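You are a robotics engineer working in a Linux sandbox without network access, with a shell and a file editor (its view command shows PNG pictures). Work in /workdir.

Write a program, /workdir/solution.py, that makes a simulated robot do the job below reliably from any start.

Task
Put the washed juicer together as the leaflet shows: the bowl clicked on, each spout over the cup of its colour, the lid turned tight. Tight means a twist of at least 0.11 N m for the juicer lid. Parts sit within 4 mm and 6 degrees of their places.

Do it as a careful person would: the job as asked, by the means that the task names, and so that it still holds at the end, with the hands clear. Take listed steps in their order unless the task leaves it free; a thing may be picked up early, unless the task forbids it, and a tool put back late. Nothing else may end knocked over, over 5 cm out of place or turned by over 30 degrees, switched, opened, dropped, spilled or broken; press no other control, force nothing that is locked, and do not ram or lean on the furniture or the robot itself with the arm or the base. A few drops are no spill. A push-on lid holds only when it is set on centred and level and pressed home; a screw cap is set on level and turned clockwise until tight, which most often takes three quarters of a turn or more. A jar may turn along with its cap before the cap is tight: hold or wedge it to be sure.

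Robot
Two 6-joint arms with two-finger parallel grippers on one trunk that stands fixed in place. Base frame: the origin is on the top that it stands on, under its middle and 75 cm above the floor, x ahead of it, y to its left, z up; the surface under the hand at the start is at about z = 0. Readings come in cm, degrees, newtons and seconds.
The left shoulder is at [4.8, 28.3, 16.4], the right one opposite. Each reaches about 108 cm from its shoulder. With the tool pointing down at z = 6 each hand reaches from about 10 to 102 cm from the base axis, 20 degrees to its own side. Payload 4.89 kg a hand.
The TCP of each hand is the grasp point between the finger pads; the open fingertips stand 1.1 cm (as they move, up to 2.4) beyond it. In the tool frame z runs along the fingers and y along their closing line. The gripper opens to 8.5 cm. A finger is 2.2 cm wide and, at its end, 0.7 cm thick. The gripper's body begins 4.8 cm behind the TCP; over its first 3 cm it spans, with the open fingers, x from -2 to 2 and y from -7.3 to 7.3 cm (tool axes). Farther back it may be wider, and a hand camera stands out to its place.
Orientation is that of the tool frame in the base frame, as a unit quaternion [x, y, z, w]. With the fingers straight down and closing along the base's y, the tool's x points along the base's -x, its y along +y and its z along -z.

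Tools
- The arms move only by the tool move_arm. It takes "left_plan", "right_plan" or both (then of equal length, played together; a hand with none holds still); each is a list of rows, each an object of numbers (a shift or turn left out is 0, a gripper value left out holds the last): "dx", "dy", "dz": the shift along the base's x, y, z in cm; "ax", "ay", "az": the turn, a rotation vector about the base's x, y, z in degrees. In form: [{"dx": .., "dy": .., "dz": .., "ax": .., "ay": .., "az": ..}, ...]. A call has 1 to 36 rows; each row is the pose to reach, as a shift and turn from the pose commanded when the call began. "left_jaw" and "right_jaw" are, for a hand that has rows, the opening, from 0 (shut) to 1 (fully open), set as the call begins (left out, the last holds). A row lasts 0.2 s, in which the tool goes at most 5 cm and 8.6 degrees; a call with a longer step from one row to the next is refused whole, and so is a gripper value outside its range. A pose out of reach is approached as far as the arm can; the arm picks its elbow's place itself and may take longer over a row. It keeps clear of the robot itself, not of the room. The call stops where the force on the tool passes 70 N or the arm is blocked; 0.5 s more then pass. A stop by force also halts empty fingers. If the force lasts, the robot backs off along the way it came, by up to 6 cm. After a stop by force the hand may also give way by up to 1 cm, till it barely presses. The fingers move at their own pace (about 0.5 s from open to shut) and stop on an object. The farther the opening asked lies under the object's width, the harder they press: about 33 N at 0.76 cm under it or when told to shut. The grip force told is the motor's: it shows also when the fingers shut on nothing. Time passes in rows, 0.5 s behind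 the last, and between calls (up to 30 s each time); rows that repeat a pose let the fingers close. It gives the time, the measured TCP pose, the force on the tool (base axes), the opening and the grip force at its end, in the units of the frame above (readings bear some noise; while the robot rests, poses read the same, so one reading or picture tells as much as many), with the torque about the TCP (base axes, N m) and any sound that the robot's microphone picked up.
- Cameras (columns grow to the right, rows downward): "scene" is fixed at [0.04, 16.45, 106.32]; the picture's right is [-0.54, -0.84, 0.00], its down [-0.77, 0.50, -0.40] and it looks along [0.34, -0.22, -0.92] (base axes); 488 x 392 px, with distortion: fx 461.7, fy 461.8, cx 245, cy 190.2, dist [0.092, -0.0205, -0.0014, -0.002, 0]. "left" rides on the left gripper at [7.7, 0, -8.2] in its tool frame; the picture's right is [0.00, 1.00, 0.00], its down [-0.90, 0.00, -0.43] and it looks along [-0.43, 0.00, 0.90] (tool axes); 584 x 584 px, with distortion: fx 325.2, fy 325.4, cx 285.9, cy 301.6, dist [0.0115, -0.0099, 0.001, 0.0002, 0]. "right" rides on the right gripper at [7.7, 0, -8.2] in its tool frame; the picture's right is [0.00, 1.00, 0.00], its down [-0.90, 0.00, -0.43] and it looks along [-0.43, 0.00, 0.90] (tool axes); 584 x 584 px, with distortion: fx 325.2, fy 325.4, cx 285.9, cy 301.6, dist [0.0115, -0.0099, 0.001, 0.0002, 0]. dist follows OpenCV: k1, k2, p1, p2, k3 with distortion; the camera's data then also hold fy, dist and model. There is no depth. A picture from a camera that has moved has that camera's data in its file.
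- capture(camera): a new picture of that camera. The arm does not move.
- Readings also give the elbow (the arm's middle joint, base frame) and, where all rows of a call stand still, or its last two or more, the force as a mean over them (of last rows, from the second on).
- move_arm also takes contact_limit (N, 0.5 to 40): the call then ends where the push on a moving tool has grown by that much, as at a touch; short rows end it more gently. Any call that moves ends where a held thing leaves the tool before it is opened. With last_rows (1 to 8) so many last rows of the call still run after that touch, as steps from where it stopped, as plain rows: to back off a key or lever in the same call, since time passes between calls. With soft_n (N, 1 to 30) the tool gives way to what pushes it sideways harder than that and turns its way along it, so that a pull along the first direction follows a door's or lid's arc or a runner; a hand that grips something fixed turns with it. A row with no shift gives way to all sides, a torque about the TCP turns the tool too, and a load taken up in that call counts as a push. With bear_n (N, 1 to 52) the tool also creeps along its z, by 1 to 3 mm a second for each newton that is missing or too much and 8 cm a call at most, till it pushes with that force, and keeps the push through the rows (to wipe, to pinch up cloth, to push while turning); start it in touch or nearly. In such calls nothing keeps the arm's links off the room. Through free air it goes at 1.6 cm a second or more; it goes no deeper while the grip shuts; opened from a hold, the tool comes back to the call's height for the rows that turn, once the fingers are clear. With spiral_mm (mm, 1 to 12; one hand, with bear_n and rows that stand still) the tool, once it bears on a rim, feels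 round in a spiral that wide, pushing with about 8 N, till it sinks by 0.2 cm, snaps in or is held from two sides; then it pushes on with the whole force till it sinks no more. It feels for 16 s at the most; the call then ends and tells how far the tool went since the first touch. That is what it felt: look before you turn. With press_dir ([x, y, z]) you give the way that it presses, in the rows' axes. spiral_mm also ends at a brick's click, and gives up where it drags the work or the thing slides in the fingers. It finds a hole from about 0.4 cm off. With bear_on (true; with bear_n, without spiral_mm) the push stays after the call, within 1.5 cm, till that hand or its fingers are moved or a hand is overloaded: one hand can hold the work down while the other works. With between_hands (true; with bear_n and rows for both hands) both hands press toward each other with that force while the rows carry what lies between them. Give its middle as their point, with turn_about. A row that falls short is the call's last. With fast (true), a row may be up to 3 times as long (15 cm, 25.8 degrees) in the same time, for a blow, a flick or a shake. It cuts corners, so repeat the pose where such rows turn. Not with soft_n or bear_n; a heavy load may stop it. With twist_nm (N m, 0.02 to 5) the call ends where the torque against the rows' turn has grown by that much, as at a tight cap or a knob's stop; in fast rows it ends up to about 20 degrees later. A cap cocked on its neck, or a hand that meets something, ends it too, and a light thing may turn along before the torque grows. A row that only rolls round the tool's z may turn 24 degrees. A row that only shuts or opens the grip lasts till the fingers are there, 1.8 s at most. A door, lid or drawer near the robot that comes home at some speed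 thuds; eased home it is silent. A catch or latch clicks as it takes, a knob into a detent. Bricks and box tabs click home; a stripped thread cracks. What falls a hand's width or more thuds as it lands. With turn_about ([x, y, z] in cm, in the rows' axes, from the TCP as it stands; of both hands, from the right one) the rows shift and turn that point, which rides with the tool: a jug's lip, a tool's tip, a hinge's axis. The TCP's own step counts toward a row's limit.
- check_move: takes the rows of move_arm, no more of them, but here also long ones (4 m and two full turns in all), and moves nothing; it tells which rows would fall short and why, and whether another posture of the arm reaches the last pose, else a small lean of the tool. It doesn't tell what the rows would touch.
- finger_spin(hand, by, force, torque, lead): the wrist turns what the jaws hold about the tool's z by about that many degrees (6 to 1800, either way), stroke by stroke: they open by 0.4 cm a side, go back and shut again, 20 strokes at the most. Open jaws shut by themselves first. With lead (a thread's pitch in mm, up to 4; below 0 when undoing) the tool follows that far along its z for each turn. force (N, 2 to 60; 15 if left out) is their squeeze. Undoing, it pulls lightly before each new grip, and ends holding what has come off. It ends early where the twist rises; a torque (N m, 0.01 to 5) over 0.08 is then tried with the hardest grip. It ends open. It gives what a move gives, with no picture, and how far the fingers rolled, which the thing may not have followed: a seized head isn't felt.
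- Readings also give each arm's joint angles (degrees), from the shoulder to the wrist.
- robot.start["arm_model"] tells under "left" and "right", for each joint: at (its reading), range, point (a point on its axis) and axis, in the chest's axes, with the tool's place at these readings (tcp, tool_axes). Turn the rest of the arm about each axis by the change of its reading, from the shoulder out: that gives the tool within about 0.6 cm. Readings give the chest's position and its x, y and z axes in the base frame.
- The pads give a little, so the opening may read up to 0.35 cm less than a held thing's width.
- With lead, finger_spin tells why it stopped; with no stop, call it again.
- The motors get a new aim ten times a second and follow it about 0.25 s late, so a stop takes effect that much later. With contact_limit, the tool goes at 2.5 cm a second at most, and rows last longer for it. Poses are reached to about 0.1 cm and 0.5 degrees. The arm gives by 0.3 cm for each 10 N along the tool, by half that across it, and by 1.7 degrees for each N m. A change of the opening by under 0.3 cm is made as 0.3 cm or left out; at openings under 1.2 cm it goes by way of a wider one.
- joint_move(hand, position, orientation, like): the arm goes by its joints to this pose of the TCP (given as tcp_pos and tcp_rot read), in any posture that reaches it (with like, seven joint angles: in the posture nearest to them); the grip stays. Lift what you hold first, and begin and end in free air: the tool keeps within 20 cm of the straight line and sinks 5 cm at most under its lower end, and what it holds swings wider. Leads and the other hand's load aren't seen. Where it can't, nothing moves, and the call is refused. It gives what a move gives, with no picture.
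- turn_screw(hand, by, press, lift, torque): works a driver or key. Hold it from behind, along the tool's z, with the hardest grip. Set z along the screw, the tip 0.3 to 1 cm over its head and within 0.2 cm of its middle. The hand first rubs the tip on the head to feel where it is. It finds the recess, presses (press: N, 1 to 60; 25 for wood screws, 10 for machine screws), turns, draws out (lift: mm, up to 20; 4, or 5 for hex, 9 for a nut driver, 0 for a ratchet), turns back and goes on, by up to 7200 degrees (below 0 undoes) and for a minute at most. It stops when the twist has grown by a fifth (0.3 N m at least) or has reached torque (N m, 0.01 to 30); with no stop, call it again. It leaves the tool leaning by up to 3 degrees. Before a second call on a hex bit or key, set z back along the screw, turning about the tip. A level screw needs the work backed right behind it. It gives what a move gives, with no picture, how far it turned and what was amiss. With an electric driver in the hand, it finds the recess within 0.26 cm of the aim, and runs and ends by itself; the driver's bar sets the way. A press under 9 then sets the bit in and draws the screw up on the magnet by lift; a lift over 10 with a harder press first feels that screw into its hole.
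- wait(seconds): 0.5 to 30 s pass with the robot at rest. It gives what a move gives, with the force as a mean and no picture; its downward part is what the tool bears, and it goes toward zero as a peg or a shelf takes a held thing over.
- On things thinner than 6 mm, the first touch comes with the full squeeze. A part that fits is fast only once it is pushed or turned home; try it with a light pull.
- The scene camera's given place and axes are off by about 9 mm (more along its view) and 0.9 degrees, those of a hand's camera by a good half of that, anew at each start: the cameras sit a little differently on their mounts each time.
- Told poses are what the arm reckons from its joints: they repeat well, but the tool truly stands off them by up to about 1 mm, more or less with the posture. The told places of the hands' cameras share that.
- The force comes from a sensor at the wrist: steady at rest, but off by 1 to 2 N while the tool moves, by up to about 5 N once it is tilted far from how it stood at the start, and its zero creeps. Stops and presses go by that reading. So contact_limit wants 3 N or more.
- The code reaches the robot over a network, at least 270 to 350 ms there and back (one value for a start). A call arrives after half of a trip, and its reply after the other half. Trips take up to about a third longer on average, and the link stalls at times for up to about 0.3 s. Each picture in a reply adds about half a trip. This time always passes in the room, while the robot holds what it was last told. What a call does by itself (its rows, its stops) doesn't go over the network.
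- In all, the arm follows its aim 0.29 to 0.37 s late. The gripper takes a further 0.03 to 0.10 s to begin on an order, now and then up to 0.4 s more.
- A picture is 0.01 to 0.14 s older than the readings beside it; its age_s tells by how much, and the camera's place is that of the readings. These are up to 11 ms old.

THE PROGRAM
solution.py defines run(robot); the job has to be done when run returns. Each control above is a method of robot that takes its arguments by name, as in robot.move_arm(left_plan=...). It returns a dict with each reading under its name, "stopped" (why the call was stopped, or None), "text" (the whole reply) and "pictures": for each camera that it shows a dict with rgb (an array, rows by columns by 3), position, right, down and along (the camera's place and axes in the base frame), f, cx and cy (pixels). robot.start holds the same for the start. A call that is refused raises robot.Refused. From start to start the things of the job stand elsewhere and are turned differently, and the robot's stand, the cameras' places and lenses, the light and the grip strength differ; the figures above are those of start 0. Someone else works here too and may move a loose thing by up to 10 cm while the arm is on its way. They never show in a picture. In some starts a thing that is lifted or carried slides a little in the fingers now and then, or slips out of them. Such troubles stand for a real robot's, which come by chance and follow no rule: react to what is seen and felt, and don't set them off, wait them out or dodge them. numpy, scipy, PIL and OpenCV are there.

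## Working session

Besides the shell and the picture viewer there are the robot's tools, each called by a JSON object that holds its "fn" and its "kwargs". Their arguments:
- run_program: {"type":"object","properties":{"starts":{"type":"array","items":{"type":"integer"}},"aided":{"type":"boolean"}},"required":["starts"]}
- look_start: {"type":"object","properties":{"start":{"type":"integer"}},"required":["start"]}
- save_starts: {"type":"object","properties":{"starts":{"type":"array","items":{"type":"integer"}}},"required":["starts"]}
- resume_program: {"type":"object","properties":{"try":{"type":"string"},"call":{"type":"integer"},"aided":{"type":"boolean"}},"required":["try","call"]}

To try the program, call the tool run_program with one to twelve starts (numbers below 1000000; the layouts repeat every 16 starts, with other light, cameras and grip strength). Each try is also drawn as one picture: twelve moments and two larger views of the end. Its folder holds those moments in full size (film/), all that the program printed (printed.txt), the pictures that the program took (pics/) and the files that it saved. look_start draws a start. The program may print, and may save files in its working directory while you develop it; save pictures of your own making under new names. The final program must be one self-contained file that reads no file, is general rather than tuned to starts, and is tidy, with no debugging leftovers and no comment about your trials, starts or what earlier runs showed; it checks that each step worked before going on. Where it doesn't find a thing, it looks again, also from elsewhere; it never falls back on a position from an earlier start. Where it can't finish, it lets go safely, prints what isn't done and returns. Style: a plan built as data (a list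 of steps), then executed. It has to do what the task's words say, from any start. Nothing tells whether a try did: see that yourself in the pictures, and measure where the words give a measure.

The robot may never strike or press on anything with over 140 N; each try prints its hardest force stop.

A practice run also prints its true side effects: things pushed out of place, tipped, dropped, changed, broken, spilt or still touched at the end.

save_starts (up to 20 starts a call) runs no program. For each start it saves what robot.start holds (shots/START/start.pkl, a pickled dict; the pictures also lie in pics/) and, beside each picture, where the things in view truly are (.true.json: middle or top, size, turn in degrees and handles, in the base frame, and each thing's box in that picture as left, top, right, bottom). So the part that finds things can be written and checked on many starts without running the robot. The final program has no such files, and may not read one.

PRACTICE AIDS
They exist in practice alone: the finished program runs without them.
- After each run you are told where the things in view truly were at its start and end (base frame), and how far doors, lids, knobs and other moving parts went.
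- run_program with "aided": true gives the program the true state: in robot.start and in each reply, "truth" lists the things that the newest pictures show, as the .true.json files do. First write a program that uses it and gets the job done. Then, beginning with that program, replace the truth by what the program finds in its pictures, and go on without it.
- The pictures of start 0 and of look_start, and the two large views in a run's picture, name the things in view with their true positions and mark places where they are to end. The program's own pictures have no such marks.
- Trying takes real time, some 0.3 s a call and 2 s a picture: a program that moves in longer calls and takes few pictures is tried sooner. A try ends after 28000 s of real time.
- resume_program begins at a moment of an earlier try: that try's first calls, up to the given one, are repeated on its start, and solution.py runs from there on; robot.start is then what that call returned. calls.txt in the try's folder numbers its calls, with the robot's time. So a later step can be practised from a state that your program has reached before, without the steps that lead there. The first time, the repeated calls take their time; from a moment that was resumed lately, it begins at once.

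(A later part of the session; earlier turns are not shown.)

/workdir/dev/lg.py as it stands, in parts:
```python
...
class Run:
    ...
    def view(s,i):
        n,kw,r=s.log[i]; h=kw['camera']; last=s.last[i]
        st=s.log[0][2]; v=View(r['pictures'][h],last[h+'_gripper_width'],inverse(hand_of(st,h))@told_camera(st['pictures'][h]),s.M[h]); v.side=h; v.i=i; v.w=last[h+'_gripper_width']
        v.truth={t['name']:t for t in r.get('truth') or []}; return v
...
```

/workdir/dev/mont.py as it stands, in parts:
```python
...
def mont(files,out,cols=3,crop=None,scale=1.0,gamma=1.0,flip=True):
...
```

View /workdir/runs/033_start134/film.png

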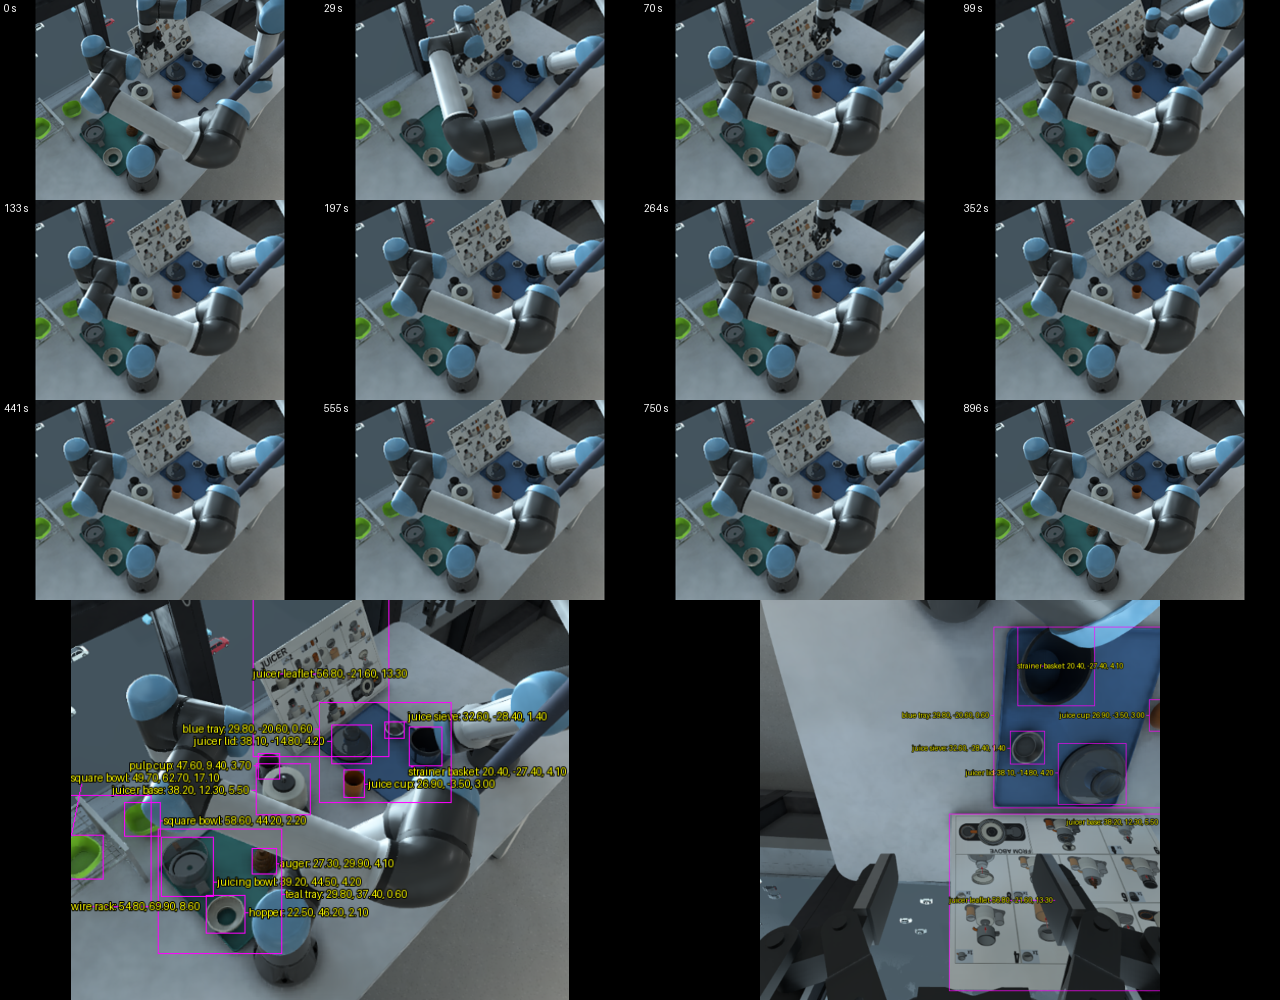

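```bash
cd /workdir; sed -n 1,110p runs/033_start134/calls.txt | cut -c1-200 | paste - - - - ; ls runs/033_start134/pics | grep png | head -50 | paste - - - - - -; cat dev/mont.py; cat dev/raw.py
```

```text
1 3.6 s move_arm	2 6.4 s move_arm	3 6.7 s capture	4 9.1 s move_arm
5 9.4 s capture	6 13.1 s move_arm	7 13.4 s capture	8 17.1 s move_arm
9 17.4 s capture	10 21.2 s move_arm	11 21.5 s capture	12 25.2 s move_arm
13 25.5 s capture	14 29.2 s move_arm	15 29.5 s capture	16 31.9 s move_arm
17 32.1 s capture	18 34.2 s move_arm	19 34.5 s capture	20 36.7 s move_arm
21 37.0 s capture	22 46.9 s move_arm	23 47.2 s capture	24 50.3 s move_arm
25 50.6 s capture	26 54.4 s move_arm	27 54.7 s capture	28 58.3 s move_arm
29 58.6 s capture	30 62.3 s move_arm	31 62.6 s capture	32 66.3 s move_arm
33 66.6 s capture	34 70.2 s move_arm	35 70.5 s capture	36 72.8 s move_arm
37 73.2 s capture	38 75.3 s move_arm	39 75.6 s capture	40 77.8 s move_arm
41 78.1 s capture	42 84.7 s check_move	43 84.9 s check_move	44 87.9 s move_arm
45 88.2 s capture	46 89.6 s move_arm	47 92.7 s move_arm	48 93.0 s capture
49 95.2 s move_arm	50 97.1 s move_arm	51 99.1 s move_arm	52 103.5 s move_arm
53 103.8 s capture	54 107.7 s move_arm	55 108.0 s capture	56 110.2 s move_arm
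57 112.6 s move_arm	58 114.9 s move_arm	59 115.2 s capture	60 117.9 s move_arm
61 118.2 s capture	62 120.3 s move_arm	63 120.6 s capture	64 122.8 s move_arm
65 123.1 s capture	66 132.8 s move_arm	67 135.8 s move_arm	68 136.1 s capture
69 138.4 s move_arm	70 138.7 s capture	71 140.8 s move_arm	72 141.1 s capture
73 143.3 s move_arm	74 143.6 s capture	75 156.4 s move_arm	76 156.8 s capture
77 159.1 s move_arm	78 159.4 s capture	79 161.5 s move_arm	80 161.8 s capture
81 163.9 s move_arm	82 164.3 s capture	83 176.7 s move_arm	84 177.0 s capture
85 179.3 s move_arm	86 179.6 s capture	87 182.2 s move_arm	88 182.5 s capture
89 185.2 s move_arm	90 185.5 s capture	91 197.2 s move_arm	92 200.5 s move_arm
93 200.8 s capture	94 203.1 s move_arm	95 203.4 s capture	96 205.9 s move_arm
97 206.2 s capture	98 209.0 s move_arm	99 209.3 s capture	100 220.2 s move_arm
101 223.1 s move_arm	102 223.4 s capture	103 227.1 s move_arm	104 229.5 s move_arm
105 229.8 s capture	106 231.9 s move_arm	107 232.2 s capture	108 234.3 s move_arm
109 234.7 s capture	110 243.3 s move_arm		
000_left.png	000_right.png	000_scene.png	004_left.png	006_left.png	009_left.png
011_left.png	014_left.png	016_left.png	019_left.png	021_left.png	024_left.png
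026_left.png	029_right.png	031_right.png	034_right.png	036_right.png	039_right.png
041_right.png	044_right.png	046_right.png	049_right.png	051_right.png	056_right.png
060_right.png	066_right.png	069_right.png	074_right.png	076_right.png	078_right.png
081_right.png	085_left.png	087_left.png	090_left.png	092_left.png	095_right.png
097_right.png	099_right.png	101_right.png	104_left.png	106_left.png	108_left.png
110_left.png	114_right.png	116_right.png	118_right.png	121_right.png	125_left.png
128_right.png	131_right.png				
import cv2,numpy as np,sys
def mont(files,out,cols=3,crop=None,scale=1.0,gamma=1.0,flip=True):
    ims=[]
    for f in files:
        im=cv2.imread(f) if isinstance(f,str) else f
        if crop: im=im[crop[1]:crop[3],crop[0]:crop[2]]
        if flip: im=im[::-1,::-1]
        im=cv2.resize(im,None,fx=scale,fy=scale,interpolation=cv2.INTER_CUBIC if scale>1 else cv2.INTER_AREA)
        if gamma!=1: im=(255*(im/255.)**gamma).astype(np.uint8)
        im=im.copy()
        if isinstance(f,str): cv2.putText(im,'/'.join(f.replace('/pics','').split('/')[-2:])[:-4],(3,14),0,0.45,(0,255,255),1)
        ims.append(im)
    while len(ims)%cols: ims.append(np.zeros_like(ims[0]))
    cv2.imwrite(out,np.vstack([np.hstack(ims[i:i+cols]) for i in range(0,len(ims),cols)]))
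"""views from the pics folder of an unaided run"""
from lg import *
import json
def pic(f):
    j=json.load(open(f[:-3]+'json')); j['rgb']=cv2.imread(f)[:,:,::-1].copy(); return j
class Raw:
    def __init__(s,d):
        s.d='/workdir/runs/'+d; s.M={h:np.zeros(6) for h in('left','right')}
        s.files=sorted(f for f in glob.glob(s.d+'/pics/*.png') if 'scene' not in f)
        s.seat=pose(-7.7,0,8.2); s.seat[:3,:3]=Rotation.from_matrix(np.array([[0,1,0],[.9025,0,.4307],[.4307,0,-.9025]]).T).as_matrix()
    def of(s,h): return [f for f in s.files if f.endswith(h+'.png') and not f.split('/')[-1].startswith('000')]
    def view(s,f,w=8.5):
        if isinstance(f,int): f=[g for g in s.files if g.split('/')[-1].startswith('%03d'%f)][0]
        h=f[:-4].split('_')[-1]; return View(pic(f),w,s.seat,s.M[h])
```

```bash
cd /workdir/dev; python3 -c "
from mont import *
d='/workdir/runs/033_start134/pics/'
import glob
print(sorted(glob.glob(d+'0[5-7]*.png')))
mont([d+f for f in ['056_right.png','060_right.png','066_right.png','069_right.png','074_right.png','076_right.png']],'/tmp/m134.png',cols=3,scale=0.8,gamma=0.8)
"; cd ..; ls runs/033_start134/film; grep -n "" runs/033_start140/calls.txt | cut -d: -f2 | awk '{printf "%s:%s:%s ", $1,$2,substr($4,1,3)} END{print ""}' | fold -w 230
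```

```text
['/workdir/runs/033_start134/pics/051_right.png', '/workdir/runs/033_start134/pics/056_right.png', '/workdir/runs/033_start134/pics/060_right.png', '/workdir/runs/033_start134/pics/066_right.png', '/workdir/runs/033_start134/pics/069_right.png', '/workdir/runs/033_start134/pics/074_right.png', '/workdir/runs/033_start134/pics/076_right.png', '/workdir/runs/033_start134/pics/078_right.png']
00_0s.png
01_29s.png
02_70s.png
03_99s.png
04_133s.png
05_197s.png
06_264s.png
07_352s.png
08_441s.png
09_555s.png
10_750s.png
11_896s.png
1:3.4:mov 2:7.0:mov 3:7.3:cap 4:10.0:mov 5:10.3:cap 6:13.9:mov 7:14.2:cap 8:17.8:mov 9:18.1:cap 10:21.7:mov 11:22.0:cap 12:25.6:mov 13:25.9:cap 14:29.6:mov 15:29.9:cap 16:32.3:mov 17:32.6:cap 18:34.8:mov 19:35.1:cap 20:37.3:mov 21
:37.6:cap 22:48.8:mov 23:49.1:cap 24:52.1:mov 25:52.5:cap 26:56.2:mov 27:56.5:cap 28:60.3:mov 29:60.6:cap 30:64.4:mov 31:64.7:cap 32:68.5:mov 33:68.8:cap 34:72.1:mov 35:72.4:cap 36:74.7:mov 37:75.0:cap 38:77.2:mov 39:77.5:cap 40:7
9.7:mov 41:80.0:cap 42:88.3:che 43:88.7:che 44:91.4:mov 45:91.7:cap 46:93.1:mov 47:96.2:mov 48:96.6:cap 49:99.2:mov 50:100.9:mov 51:102.9:mov 52:107.0:mov 53:107.4:cap 54:111.3:mov 55:111.7:cap 56:113.8:mov 57:114.1:cap 58:115.5:m
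ov 59:120.3:mov 60:122.8:mov 61:124.7:mov 62:126.7:mov 63:127.0:cap 64:127.8:che 65:128.2:che 66:131.3:mov 67:131.7:cap 68:133.1:mov 69:136.3:mov 70:136.6:cap 71:138.8:mov 72:140.5:mov 73:142.5:mov 74:146.6:mov 75:147.0:cap 76:150
.7:mov 77:151.1:cap 78:153.3:mov 79:153.6:cap 80:155.0:mov 81:159.8:mov 82:162.1:mov 83:164.1:mov 84:165.8:mov 85:166.1:cap 86:166.8:che 87:167.1:che 88:171.1:mov 89:171.4:cap 90:172.8:mov 91:175.3:mov 92:175.7:cap 93:177.8:mov 94
:179.8:mov 95:181.7:mov 96:185.9:mov 97:186.2:cap 98:190.2:mov 99:190.5:cap 100:192.7:mov 101:193.0:cap 102:194.4:mov 103:196.7:mov 104:199.3:mov 105:201.3:mov 106:202.8:mov 107:203.1:cap 108:207.8:mov 109:208.1:che 110:208.5:che 
111:212.8:mov 112:213.1:cap 113:214.5:mov 114:217.9:mov 115:218.2:cap 116:220.4:mov 117:224.6:mov 118:224.9:cap 119:229.1:mov 120:229.4:cap 121:231.5:mov 122:231.8:cap 123:233.3:mov 124:237.3:mov 125:239.9:mov 126:241.8:mov 127:24
3.6:mov 128:243.9:cap 129:246.1:mov 130:249.4:mov 131:252.0:mov 132:254.0:mov 133:254.3:cap 134:258.3:mov 135:258.6:che 136:259.0:che 137:259.3:che 138:259.6:che 139:259.9:che 140:260.3:che 141:260.6:che 142:260.9:che 143:264.4:mo
v 144:264.8:cap 145:266.2:mov 146:268.8:mov 147:269.1:cap 148:271.2:mov 149:275.5:mov 150:275.8:cap 151:280.0:mov 152:280.3:cap 153:282.3:mov 154:282.6:cap 155:284.1:mov 156:289.4:mov 157:291.6:mov 158:294.3:mov 159:296.4:mov 160:
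298.2:mov 161:298.5:cap 162:302.9:mov 163:303.2:che 164:303.6:che 165:306.8:mov 166:307.1:cap 167:308.5:mov 168:311.4:mov 169:311.8:cap 170:313.9:mov 171:315.9:mov 172:317.8:mov 173:322.2:mov 174:322.5:cap 175:325.6:mov 176:326.0:
cap 177:327.9:mov 178:328.2:cap 179:329.7:mov 180:335.0:mov 181:338.1:mov 182:340.9:mov 183:342.8:mov 184:344.6:mov 185:344.9:cap 186:348.7:mov 187:349.1:che 188:349.4:che 189:352.9:mov 190:353.3:cap 191:354.7:mov 192:357.4:mov 19
3:357.8:cap 194:359.9:mov 195:361.9:mov 196:363.9:mov 197:368.0:mov 198:368.3:cap 199:371.7:mov 200:372.0:cap 201:374.0:mov 202:374.3:cap 203:375.8:mov 204:378.9:mov 205:380.8:mov 206:382.7:mov 207:384.3:mov 208:384.6:cap 209:389.
8:mov 210:392.1:mov 211:394.1:mov 212:395.4:mov 213:397.2:mov 214:398.5:mov 215:400.3:mov 216:401.6:mov 217:403.4:mov 218:404.7:mov 219:406.7:mov 220:408.4:mov 221:410.2:mov 222:412.0:mov 223:413.7:mov 224:415.6:mov 225:417.3:mov 
226:419.1:mov 227:420.8:mov 228:422.9:mov 229:424.7:mov 230:426.4:mov 231:428.2:mov 232:429.9:mov 233:431.7:mov 234:433.4:mov 235:435.2:mov 236:437.6:mov 237:439.1:mov 238:439.4:cap 239:443.8:mov 240:444.2:che 241:444.5:che 242:44
4.8:che 243:445.1:che 244:445.5:che 245:445.8:che 246:448.9:mov 247:449.3:cap 248:450.8:mov 249:453.4:mov 250:453.7:cap 251:455.9:mov 252:460.1:mov 253:460.4:cap 254:462.1:mov 255:464.1:mov 256:467.1:mov 257:467.4:cap 258:473.7:mo
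v 259:474.0:cap 260:476.2:mov 261:476.5:cap 262:478.6:mov 263:479.0:cap 264:483.7:che 265:484.1:che 266:484.4:che 267:484.8:che 268:488.3:mov 269:488.7:cap 270:490.1:mov 271:492.6:mov 272:492.9:cap 273:495.1:mov 274:499.2:mov 275:
499.6:cap 276:503.7:mov 277:504.0:cap 278:506.0:mov 279:506.4:cap 280:507.8:mov 281:510.6:mov 282:513.4:mov 283:515.4:mov 284:517.1:mov 285:517.4:cap 286:518.3:che 287:518.6:che 288:518.9:che 289:519.2:che 290:519.6:che 291:519.9:
che 292:520.2:che 293:520.5:che 294:520.9:che 295:521.2:che 296:525.1:mov 297:525.5:cap 298:526.8:mov 299:530.0:mov 300:530.3:cap 301:532.5:mov 302:534.2:mov 303:536.2:mov 304:540.5:mov 305:540.8:cap 306:544.6:mov 307:544.9:cap 30
8:546.9:mov 309:547.2:cap 310:548.6:mov 311:554.0:mov 312:556.7:mov 313:559.4:mov 314:561.4:mov 315:563.1:mov 316:563.5:cap 317:566.9:mov 318:568.5:mov 
```

View /tmp/m134.png

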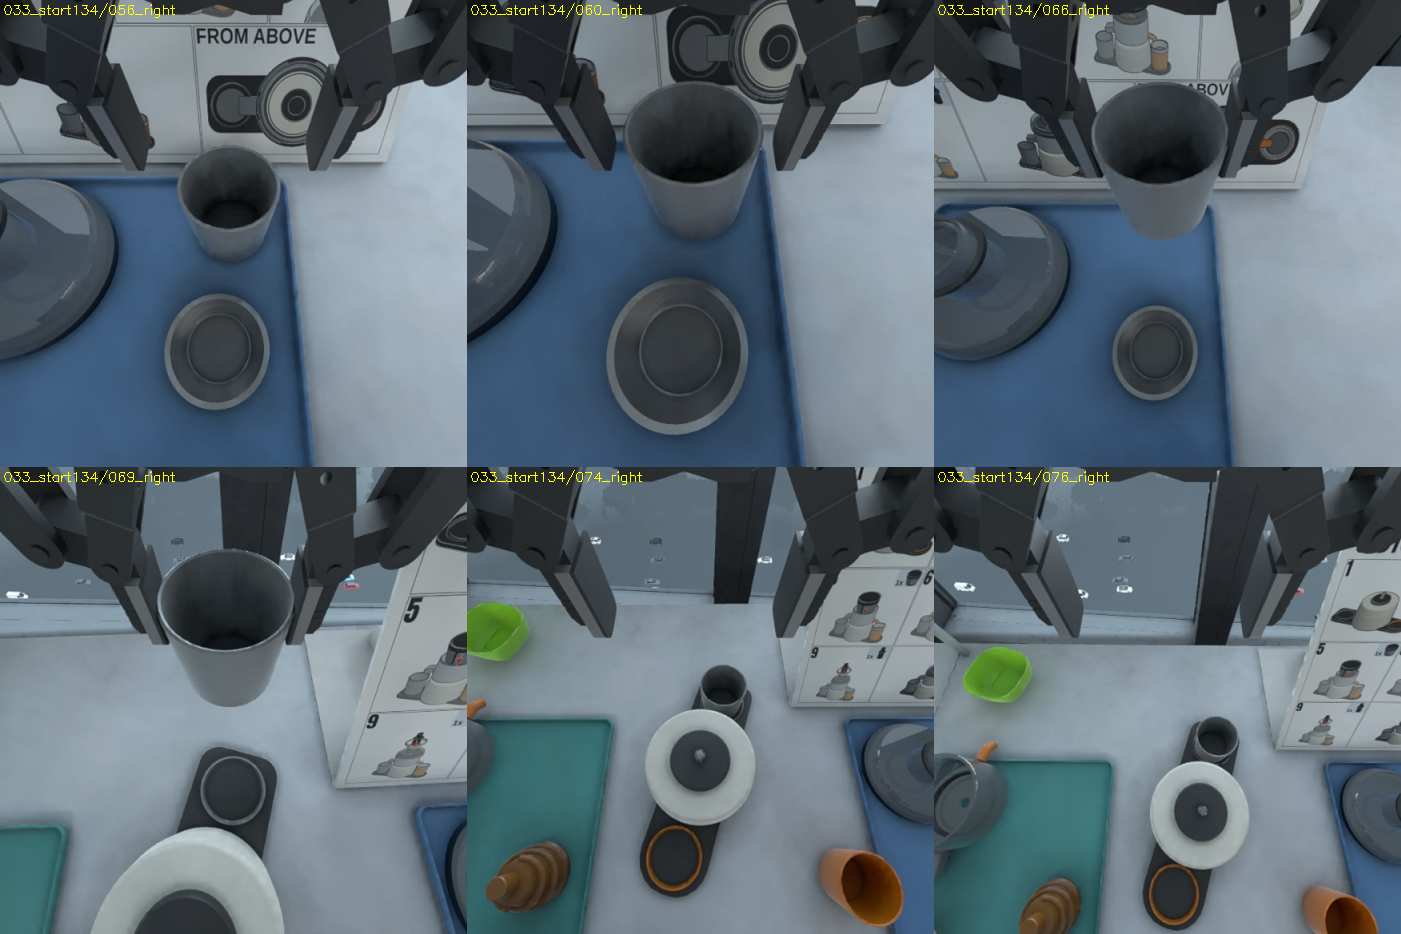

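```bash
cd /workdir; cp -r src /tmp/src_v2; cat build.sh; echo ------; cat dev/inject.py; echo ------; cat dev/lg.py; echo ------; ls dev src; cat dev/harness.py 2>/dev/null; grep -n "note(" src/*.py | head -40
```

```text
#!/bin/bash
cd /workdir
if [ "$1" = final ]; then cat src/head.py src/a_vision.py src/b_arm.py src/c_job.py | grep -v '^ *note(' > solution.py
else cat src/a_vision.py src/b_arm.py src/c_job.py dev/harness.py > solution.py; fi
python3 -m py_compile solution.py && wc -l solution.py
------
_SC={(48.61, 28.02, 31.2): [('set the bowl on the base, each spout over its cup', (0.5, -0.4, 0))], (61.89, 42.83, 31.65): [('stand the juice cup in the orange ring', (0.3, 0.3, 2))], (51.17, 23.03, 36.03): [('set the hopper on the lid', None), ('set the lid on the bowl', None), ('hang the sieve in the juice cup', None)], (44.65, 46.8, 28.6): [('set the bowl on the base, each spout over its cup', None), ('set the strainer basket in the bowl', None), ('stand the juice cup in the orange ring', None)], (57.32, 32.94, 31.71): [('set the auger on the shaft', None), ('stand the pulp cup in the grey ring', None), ('set the hopper on the lid', None)]}

_run=run
def run(robot):
    def corrupt(job,dx,dy,da):
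        print('corrupting',dx,dy,da)
        job.base={a:shifted(T,dx,dy)@pose(yaw=da) for a,T in job.base.items()}
    def misplace(job,part):
        if part not in job.loose: job.search(part)
        T=job.loose[part]; arm,grip,turn=job.choose_grip(part)
        trays=[t for n,k,r in arm.robot.log for t in r.get('truth') or [] if 'tray' in t['name']]
        t=min(trays,key=lambda t:np.hypot(*(T[:2,3]-t['centre'][:2]))); F=pose(*t['centre'][:2],0,t['yaw']); a,b=np.array(t['size'][:2])/2
        r=part.shape.section[1,0]; i=r*.62+.3
        C=[(x,s*(b-i)) for x in np.arange(-a+r+1,a-r-1) for s in(-1,1)]+[(s*(a-i),y) for y in np.arange(-b+r+1,b-r-1) for s in(-1,1)]
        C=[pose(*(F@pose(*c))[:2,3],1.35,yaw_of(T)) for c in C]
        oth=job.bodies(arm,but=part)
        C=[c for c in C if c[0,3]<46 and c[0,3]>22 and min(apart(U,W)-s.radius-q.radius for s,W in oth for q,U in part.bodies(c))>1.5 and job.awkwardness(arm,part,c,grip)<np.inf]
        if not C: print('no room to misplace',part.name); return
        c=min(C,key=lambda c:apart(c,T))
        job.take(arm,part,grip); job.travel(arm,shifted(c@grip,z=2),hang=10); arm.go(c@grip,step=.4,contact_limit=4); arm.set_jaw(part.opening+.8)
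        job.load=None; job.mishap=arm,arm.pose; arm.go(shifted(arm.pose,z=8),step=1); job.follow_juicer()
        print('misplaced',part.name,[t['tilt'] for t in arm.robot.log[-1][2]['truth'] if t['name'].endswith(part.name)])
    for name,arg in _SC.get(tuple(robot.start['left_tcp_pos']),[]):
        k=[s[0] for s in PLAN].index(name)
        PLAN.insert(k,('corrupt',corrupt,*arg) if arg else ('misplace',misplace,PLAN[k][2]))
    _run(robot)
------
import sys,pickle,glob,time,re,importlib.util
sys.path[:0]=['/workdir/dev']
import numpy as np,cv2
from mont import mont
G={'note':lambda *a:None,'__name__':'sol'}
exec(''.join(open(f'/workdir/src/{f}.py').read() for f in('a_vision','b_arm','c_job')),G)
globals().update({k:v for k,v in G.items() if k!='__name__'})
np.set_printoptions(suppress=True,precision=2,linewidth=200)
NAMES=dict(zip(['pulp cup','juice cup','juice sieve','juicing bowl','strainer basket','auger','juicer lid','hopper','pusher'],PARTS))
def hand_of(r,h):
    T=pose(*r[h+'_tcp_pos']); T[:3,:3]=Rotation.from_quat(r[h+'_tcp_rot']).as_matrix()*(-1,1,-1); return T
class Run:
    def __init__(s,d,mounts=True):
        s.d=d=d if d[0]=='/' else '/workdir/runs/'+d; s.log=pickle.load(open(d+'/log.pkl','rb')); s.trace=open(d+'/trace.txt').read().split('\n')
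        s.M={h:np.zeros(6) for h in('left','right')}; s.base={}; s.notes={}; i=0
        for l in s.trace:
            if l[:1].isdigit(): i=int(l.split()[0])
            elif l.strip(): s.notes.setdefault(i,[]).append(l.strip('# '))
            m=re.match(r'\s+# base (\w+) \[(.*?)\] \[(.*?)\]',l)
            if m:
                s.base[m[1]]=pose(*map(float,m[2].split()))
                if mounts: s.M[m[1]][:]=list(map(float,m[3].split()))
        s.caps=[]; last=s.log[0][2]; s.last={}
        for i,(n,kw,r) in enumerate(s.log):
            if n=='capture': s.caps.append(i); s.last[i]=last
            elif 'left_tcp_pos' in r: last=r
    def view(s,i):
        n,kw,r=s.log[i]; h=kw['camera']; last=s.last[i]
        st=s.log[0][2]; v=View(r['pictures'][h],last[h+'_gripper_width'],inverse(hand_of(st,h))@told_camera(st['pictures'][h]),s.M[h]); v.side=h; v.i=i; v.w=last[h+'_gripper_width']
        v.truth={t['name']:t for t in r.get('truth') or []}; return v
    def find(s,pat):
        """capture indices just before notes that match"""
        return [max(c for c in s.caps if c<=i) for i,L in s.notes.items() if any(re.search(pat,l) for l in L)]
def tpose(t): return pose(t['centre'][0],t['centre'][1],t['foot_top_z'][0],t['yaw'])
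def draw(v,items,zoom=None,size=584,gamma=.7,others=(),mask=True):
    im=(255*v.rgb[:,:,::-1]**gamma).astype(np.uint8).copy()
    if mask: im[cv2.morphologyEx(v.open,cv2.MORPH_GRADIENT,np.ones((2,2)))>0]=(0,0,255)
    A=np.array([[size/584,0,0],[0,size/584,0]])
    if zoom is not None:
        px=v.pixels(v.outline(*items[0])[0]).clip(0,584); c=(px.max(0)+px.min(0))/2; sc=size/((px.max(0)-px.min(0)).max()*zoom+1); A=np.array([[sc,0,size/2-sc*c[0]],[0,sc,size/2-sc*c[1]]])
    im=cv2.warpAffine(im,A,(size,size),flags=cv2.INTER_CUBIC)
    for k,(s,T) in enumerate(items):
        P,_=v.outline(s,T); P=P[v.in_sight(P,others)]
        for q in v.pixels(P)@A[:,:2].T+A[:,2]: cv2.circle(im,(int(round(q[0])),int(round(q[1]))),1,[(0,255,0),(0,255,255),(255,0,255)][k%3],-1)
    return im
------
dev:
__pycache__
geo0.py
harness.py
inject.py
job_data.py
lg.py
lib0.py
lib1.py
logs.py
m1.py
m2.py
mock.py
mont.py
mount0.pkl
mounts9.pkl
raw.py
sum.sh
t0.py
t1.py
t10.py
t11.py
t12.py
t13.py
t14.py
t15.py
t16.py
t17.py
t18.py
t19.py
t2.py
t20.py
t21.py
t22.py
t23.py
t24.py
t25.py
t26.py
t27.py
t28.py
t29.py
t3.py
t30.py
t31.py
t32.py
t33.py
t34.py
t35.py
t36.py
t37.py
t38.py
t39.py
t4.py
t40.py
t41.py
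t42.py
t43.py
t44.py
t45.py
t46.py
t47.py
t48.py
t49.py
t5.py
t50.py
t51.py
t6.py
t7.py
t8.py
t9.py

src:
a_vision.py
b_arm.py
c_job.py
head.py


# ---- development only: records every call
import pickle as _pk, time as _tm
_job = run
class _Rec:
    def __init__(s, robot):
        s._r = robot; s.Refused = robot.Refused; s.start = robot.start; s.log = [('start', {}, robot.start)]
    def __getattr__(s, name):
        f = getattr(s._r, name)
        def call(**kw):
            r = f(**kw); s.log.append((name, kw, r))
            if name not in ('capture', 'check_move'):
                std = ('clock', 'chest', 'right joints', 'left joints', 'truth') + tuple(h + k for h in ('left_', 'right_') for k in ('tcp_', 'force', 'torque', 'gripper_width', 'grip_force', 'joint angles', 'elbow', 'mean force'))
                extra = [l[:150] for l in r['text'].split('\n') if l and not l.startswith(std)]
                h = 'left' if 'left_plan' in kw else 'right'
                o = {k: (round(v, 2) if isinstance(v, float) else v) for k, v in kw.items() if not k.endswith('plan')}
                s.out.write(f"{len(s.log)-1} t={r['clock']:.1f} {h[0]} p={r[h+'_tcp_pos']} yaw={np.degrees(np.arctan2(*(-Rotation.from_quat(r[h+'_tcp_rot']).as_matrix()[1::-1,0]))):.1f} F={r[h+'_force']} T={r[h+'_torque']} w={r[h+'_gripper_width']} {o} {' | '.join(extra)}\n")
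            else:
                s.out.write(f"{len(s.log)-1} {name} {r['text'][:200] if name == 'check_move' else ''}\n")
            return r
        return call
def run(robot):
    import builtins, traceback
    rec = _Rec(robot); rec.out = open('trace.txt', 'w')
    def say(*a, **k):
        builtins.print(*a, **k); rec.out.write('## ' + ' '.join(map(str, a)) + '\n')
    globals()['print'] = say
    globals()['note'] = lambda *a: rec.out.write('   # ' + ' '.join(str(np.round(x, 2)) if isinstance(x, (np.ndarray, float, np.floating)) else str(x) for x in a) + '\n')
    try:
        _job(rec)
    except Exception:
        say(traceback.format_exc())
    finally:
        rec.out.close(); _pk.dump(rec.log, open('log.pkl', 'wb'))
src/a_vision.py:431:    note('reconsider', kept, new, coordinates(inverse(expected) @ rival))
src/a_vision.py:455:    note('relocate', score(T), score(best), coordinates(inverse(T) @ best))
src/b_arm.py:103:        note('shut', self.width)
src/c_job.py:203:                    note('base', side, coordinates(base), arm.mount)
src/c_job.py:228:        note('hits', [(part.name, round(float(score), 2), T[:3, 3].round(1).tolist(), round(tilt_of(T))) for score, T, part in hits if score > part.plain])
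src/c_job.py:257:        note('confirm', part.name, score, coordinates(T), T[:2, 3] - before[:2, 3])
src/c_job.py:267:        note('juicer', score, share)
src/c_job.py:332:                note('grip', part.name, arm.side, cost, lean, side, [int(p) for p in pair], len(reached))
src/c_job.py:385:            note('lowered', part.name, bool(stopped), gap, arm.pose[:2, 3] - hand(held, rest)[:2, 3], arm.width)
src/c_job.py:418:            note('check', part.name, score, coordinates(own))
src/c_job.py:448:            note('close', arm.width, arm.wrench)
src/c_job.py:451:        note('close', arm.width, arm.wrench)
src/c_job.py:473:            note('turn', arm.wrench)
```

```bash
cd /workdir; grep -h -i -E "leav|left the|slip" runs/0{19,23,24,25,26,29,30,31}_*/trace.txt | cut -c1-330 | head -20; echo; grep -n -B6 -A8 "## Trouble" runs/024_start64/trace.txt | cut -c1-260 | head -50; cd dev; python3 -c "
from lg import *
R=Run('024_start64')
for i in R.caps[-3:]:
    v=R.view(i); print(i,v.truth.get('juicing bowl'))
print(R.log[0][2]['truth'][:3])
"
```

```text
140 t=287.0 r p=[27.66, -31.75, 11.79] yaw=-30.0 F=[0.9, 0.4, 0.9] T=[-0.06, 0.16, 0.0] w=0.0 {'contact_limit': 15} stopped in row 6 (right hand): the held thing left the tool; the commanded pose is now the measured one
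191 t=373.8 r p=[36.28, -20.41, 12.71] yaw=-0.3 F=[0.6, 0.3, -0.1] T=[-0.04, 0.09, -0.03] w=0.0 {'contact_limit': 15} stopped in row 9 (right hand): the held thing left the tool; the commanded pose is now the measured one
187 t=370.9 r p=[42.78, -29.79, 14.29] yaw=0.0 F=[-0.6, 0.2, 0.4] T=[-0.03, -0.08, -0.03] w=0.0 {'contact_limit': 15} stopped in row 12 (right hand): the held thing left the tool; the commanded pose is now the measured one
207 t=404.5 r p=[42.67, -30.03, 14.19] yaw=-0.0 F=[0.0, -0.1, 1.1] T=[0.01, 0.01, -0.01] w=0.0 {'contact_limit': 15} stopped in row 12 (right hand): the held thing left the tool; the commanded pose is now the measured one
277 t=529.0 l p=[27.18, 27.53, 8.19] yaw=-0.0 F=[0.0, -0.1, -0.1] T=[0.02, 0.0, -0.02] w=0.0 {'contact_limit': 15} stopped in row 7 (left hand): the held thing left the tool; the commanded pose is now the measured one
237 t=447.9 l p=[27.91, 29.4, 7.95] yaw=-0.1 F=[-0.2, -0.4, 2.0] T=[0.05, -0.02, -0.01] w=0.0 {'contact_limit': 15} stopped in row 6 (left hand): the held thing left the tool; the commanded pose is now the measured one
115 t=230.4 l p=[38.9, 19.08, 20.84] yaw=-67.8 F=[0.5, -0.8, -0.1] T=[0.11, 0.1, 0.0] w=0.0 {} stopped in row 6 (left hand): the held thing left the tool; the commanded pose is now the measured one
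204 t=419.6 r p=[38.12, 1.56, 23.36] yaw=115.0 F=[0.6, 0.3, 0.4] T=[-0.03, 0.09, -0.02] w=4.43 {'right_jaw': 0.51} stopped in row 4 (right hand): the held thing left the tool; the commanded pose is now the measured one
295 t=568.8 l p=[23.36, 37.73, 13.01] yaw=0.0 F=[0.1, 0.4, 0.1] T=[-0.07, 0.02, -0.02] w=0.0 {'contact_limit': 15} stopped in row 16 (left hand): the held thing left the tool; the commanded pose is now the measured one
## Trouble: the hopper slips in the fingers.
## Trouble: the bowl slips in the fingers.

148-112 capture 
149-   # confirm bowl 0.6 [ 43.72  27.74   0.47 -92.89   0.     0.  ] [-0.01  0.02]
150-113 t=224.3 l p=[38.32, 27.91, 7.78] yaw=-93.2 F=[0.8, -0.6, 0.8] T=[0.12, 0.11, 0.02] w=0.53 {'left_jaw': 0.0} 
151-   # shut 0.53
152-114 t=228.5 l p=[38.38, 28.0, 15.71] yaw=-92.8 F=[0.4, -0.8, -1.9] T=[0.11, 0.17, -0.01] w=0.53 {'contact_limit': 15} 
153-115 t=230.4 l p=[38.9, 19.08, 20.84] yaw=-67.8 F=[0.5, -0.8, -0.1] T=[0.11, 0.1, 0.0] w=0.0 {} stopped in row 6 (left hand): the held thing left the tool; the commanded pose is now the measured one
154:## Trouble: the left hand was stopped on its way.
155-116 t=232.4 l p=[38.9, 19.08, 20.83] yaw=-67.8 F=[0.5, -0.4, 0.1] T=[0.06, 0.08, 0.0] w=2.6 {'left_jaw': 0.31} 
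156-117 t=235.7 l p=[36.49, -3.94, 26.98] yaw=-0.1 F=[0.2, -0.5, 0.0] T=[0.07, 0.08, 0.02] w=2.6 {} 
157-118 capture 
158-119 t=238.6 l p=[41.97, 12.09, 33.07] yaw=0.2 F=[0.3, -1.1, -0.3] T=[0.15, 0.06, 0.01] w=2.6 {} 
159-120 capture 
160-121 t=241.1 l p=[46.87, 19.11, 32.91] yaw=0.1 F=[0.4, -1.1, 0.4] T=[0.16, 0.07, 0.01] w=2.6 {} 
161-122 capture 
162-123 t=243.5 l p=[41.88, 26.09, 33.05] yaw=-0.5 F=[0.5, -1.4, 0.5] T=[0.19, 0.09, 0.0] w=2.6 {} 
--
196-153 capture 
197-154 t=319.8 r p=[43.98, -23.99, 32.97] yaw=0.1 F=[-0.2, 0.4, 0.7] T=[-0.07, -0.01, 0.02] w=7.68 {} 
198-155 capture 
199-156 t=322.9 r p=[40.0, -44.95, 33.04] yaw=-0.3 F=[0.0, 0.4, 0.2] T=[-0.07, 0.0, 0.01] w=7.68 {} 
200-157 capture 
201-   # hits [('hopper', 0.75, [30.3, 32.1, 0.4]), ('lid', 0.72, [43.2, -24.8, 0.3]), ('strainer basket', 0.69, [24.4, -38.8, 0.3]), ('pusher', 0.62, [23.5, 22.6, 0.4]), ('auger', 0.54, [32.4, 20.7, 0.4]), ('strainer basket', 0.65, [24.4, -38.7, 0.3]), ('auge
202:## Trouble: the bowl was not found.
203-158 t=335.9 r p=[36.55, -3.96, 27.0] yaw=0.1 F=[-0.5, -0.4, 0.0] T=[0.04, -0.09, 0.02] w=7.68 {} 
204-159 capture 
205-160 t=338.9 r p=[42.97, -26.05, 32.95] yaw=0.1 F=[-0.3, 0.3, 0.7] T=[-0.06, -0.04, 0.0] w=7.68 {} 
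206-161 capture 
207-162 t=341.4 r p=[48.05, -33.02, 33.03] yaw=0.1 F=[-0.3, 0.6, 0.6] T=[-0.12, -0.03, 0.01] w=7.68 {} 
208-163 capture 
209-164 t=343.9 r p=[43.01, -39.91, 32.97] yaw=0.1 F=[0.1, 0.6, 0.7] T=[-0.09, 0.01, 0.0] w=7.68 {} 
210-165 capture 
--
244-195 capture 
245-196 t=427.0 r p=[43.95, -24.01, 33.01] yaw=0.3 F=[-0.6, 0.8, 0.2] T=[-0.12, -0.08, 0.0] w=7.68 {} 
246-197 capture 
247-198 t=430.1 r p=[40.06, -45.03, 33.04] yaw=0.0 F=[-0.1, 0.8, 0.9] T=[-0.13, -0.01, 0.01] w=7.68 {} 
248-199 capture 
249-   # hits [('hopper', 0.75, [30.3, 32.1, 0.4]), ('lid', 0.72, [43.2, -24.8, 0.4]), ('strainer basket', 0.71, [24.4, -38.7, 0.4]), ('pusher', 0.62, [23.5, 22.6, 0.4]), ('auger', 0.54, [32.4, 20.7, 0.4]), ('strainer basket', 0.68, [24.4, -38.7, 0.3]), ('auge
250:## Trouble: the bowl was not found.
251-200 t=442.4 r p=[36.49, -3.88, 26.91] yaw=-0.2 F=[0.0, -0.2, 0.7] T=[0.03, -0.03, 0.01] w=7.68 {} 
252-201 capture 
253-202 t=445.5 r p=[43.09, -26.05, 33.1] yaw=-0.1 F=[0.1, 0.6, 0.1] T=[-0.09, 0.02, 0.0] w=7.68 {} 
254-203 capture 
255-204 t=448.0 r p=[48.05, -33.01, 33.01] yaw=0.5 F=[-0.1, 0.7, 0.1] T=[-0.13, -0.01, 0.01] w=7.68 {} 
256-205 capture 
257-206 t=450.5 r p=[43.14, -39.93, 32.93] yaw=-0.1 F=[0.2, 0.4, 0.7] T=[-0.05, 0.02, 0.01] w=7.68 {} 
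258-207 capture 
--
292-237 capture 
293-238 t=519.6 r p=[43.99, -24.0, 32.97] yaw=-0.0 F=[-0.5, 0.4, 0.0] T=[-0.09, -0.07, 0.03] w=7.68 {} 
407 {'name': 'juicing bowl', 'centre': [37.3, 24.9, 6.3], 'size': [17.6, 11.2, 7.5], 'yaw': -58.0, 'tilt': 43, 'foot_top_z': [-0.3, 12.9]}
409 {'name': 'juicing bowl', 'centre': [37.3, 24.9, 6.3], 'size': [17.6, 11.2, 7.5], 'yaw': -58.0, 'tilt': 43, 'foot_top_z': [-0.3, 12.9]}
411 {'name': 'juicing bowl', 'centre': [37.3, 24.9, 6.3], 'size': [17.6, 11.2, 7.5], 'yaw': -58.0, 'tilt': 43, 'foot_top_z': [-0.3, 12.9]}
[{'name': 'juicer base', 'centre': [33.4, -3.9, 5.5], 'size': [27.0, 12.4, 11.0], 'yaw': 9.0, 'tilt': 0, 'foot_top_z': [0.0, 11.0]}, {'name': 'juice cup', 'centre': [26.4, -24.6, 3.4], 'size': [5.8, 5.8, 6.0], 'yaw': 61.0, 'tilt': 0, 'foot_top_z': [0.4, 6.4]}, {'name': 'pulp cup', 'centre': [45.8, -39.1, 3.4], 'size': [5.8, 5.8, 6.0], 'yaw': -90.0, 'tilt': 0, 'foot_top_z': [0.4, 6.4]}]
```

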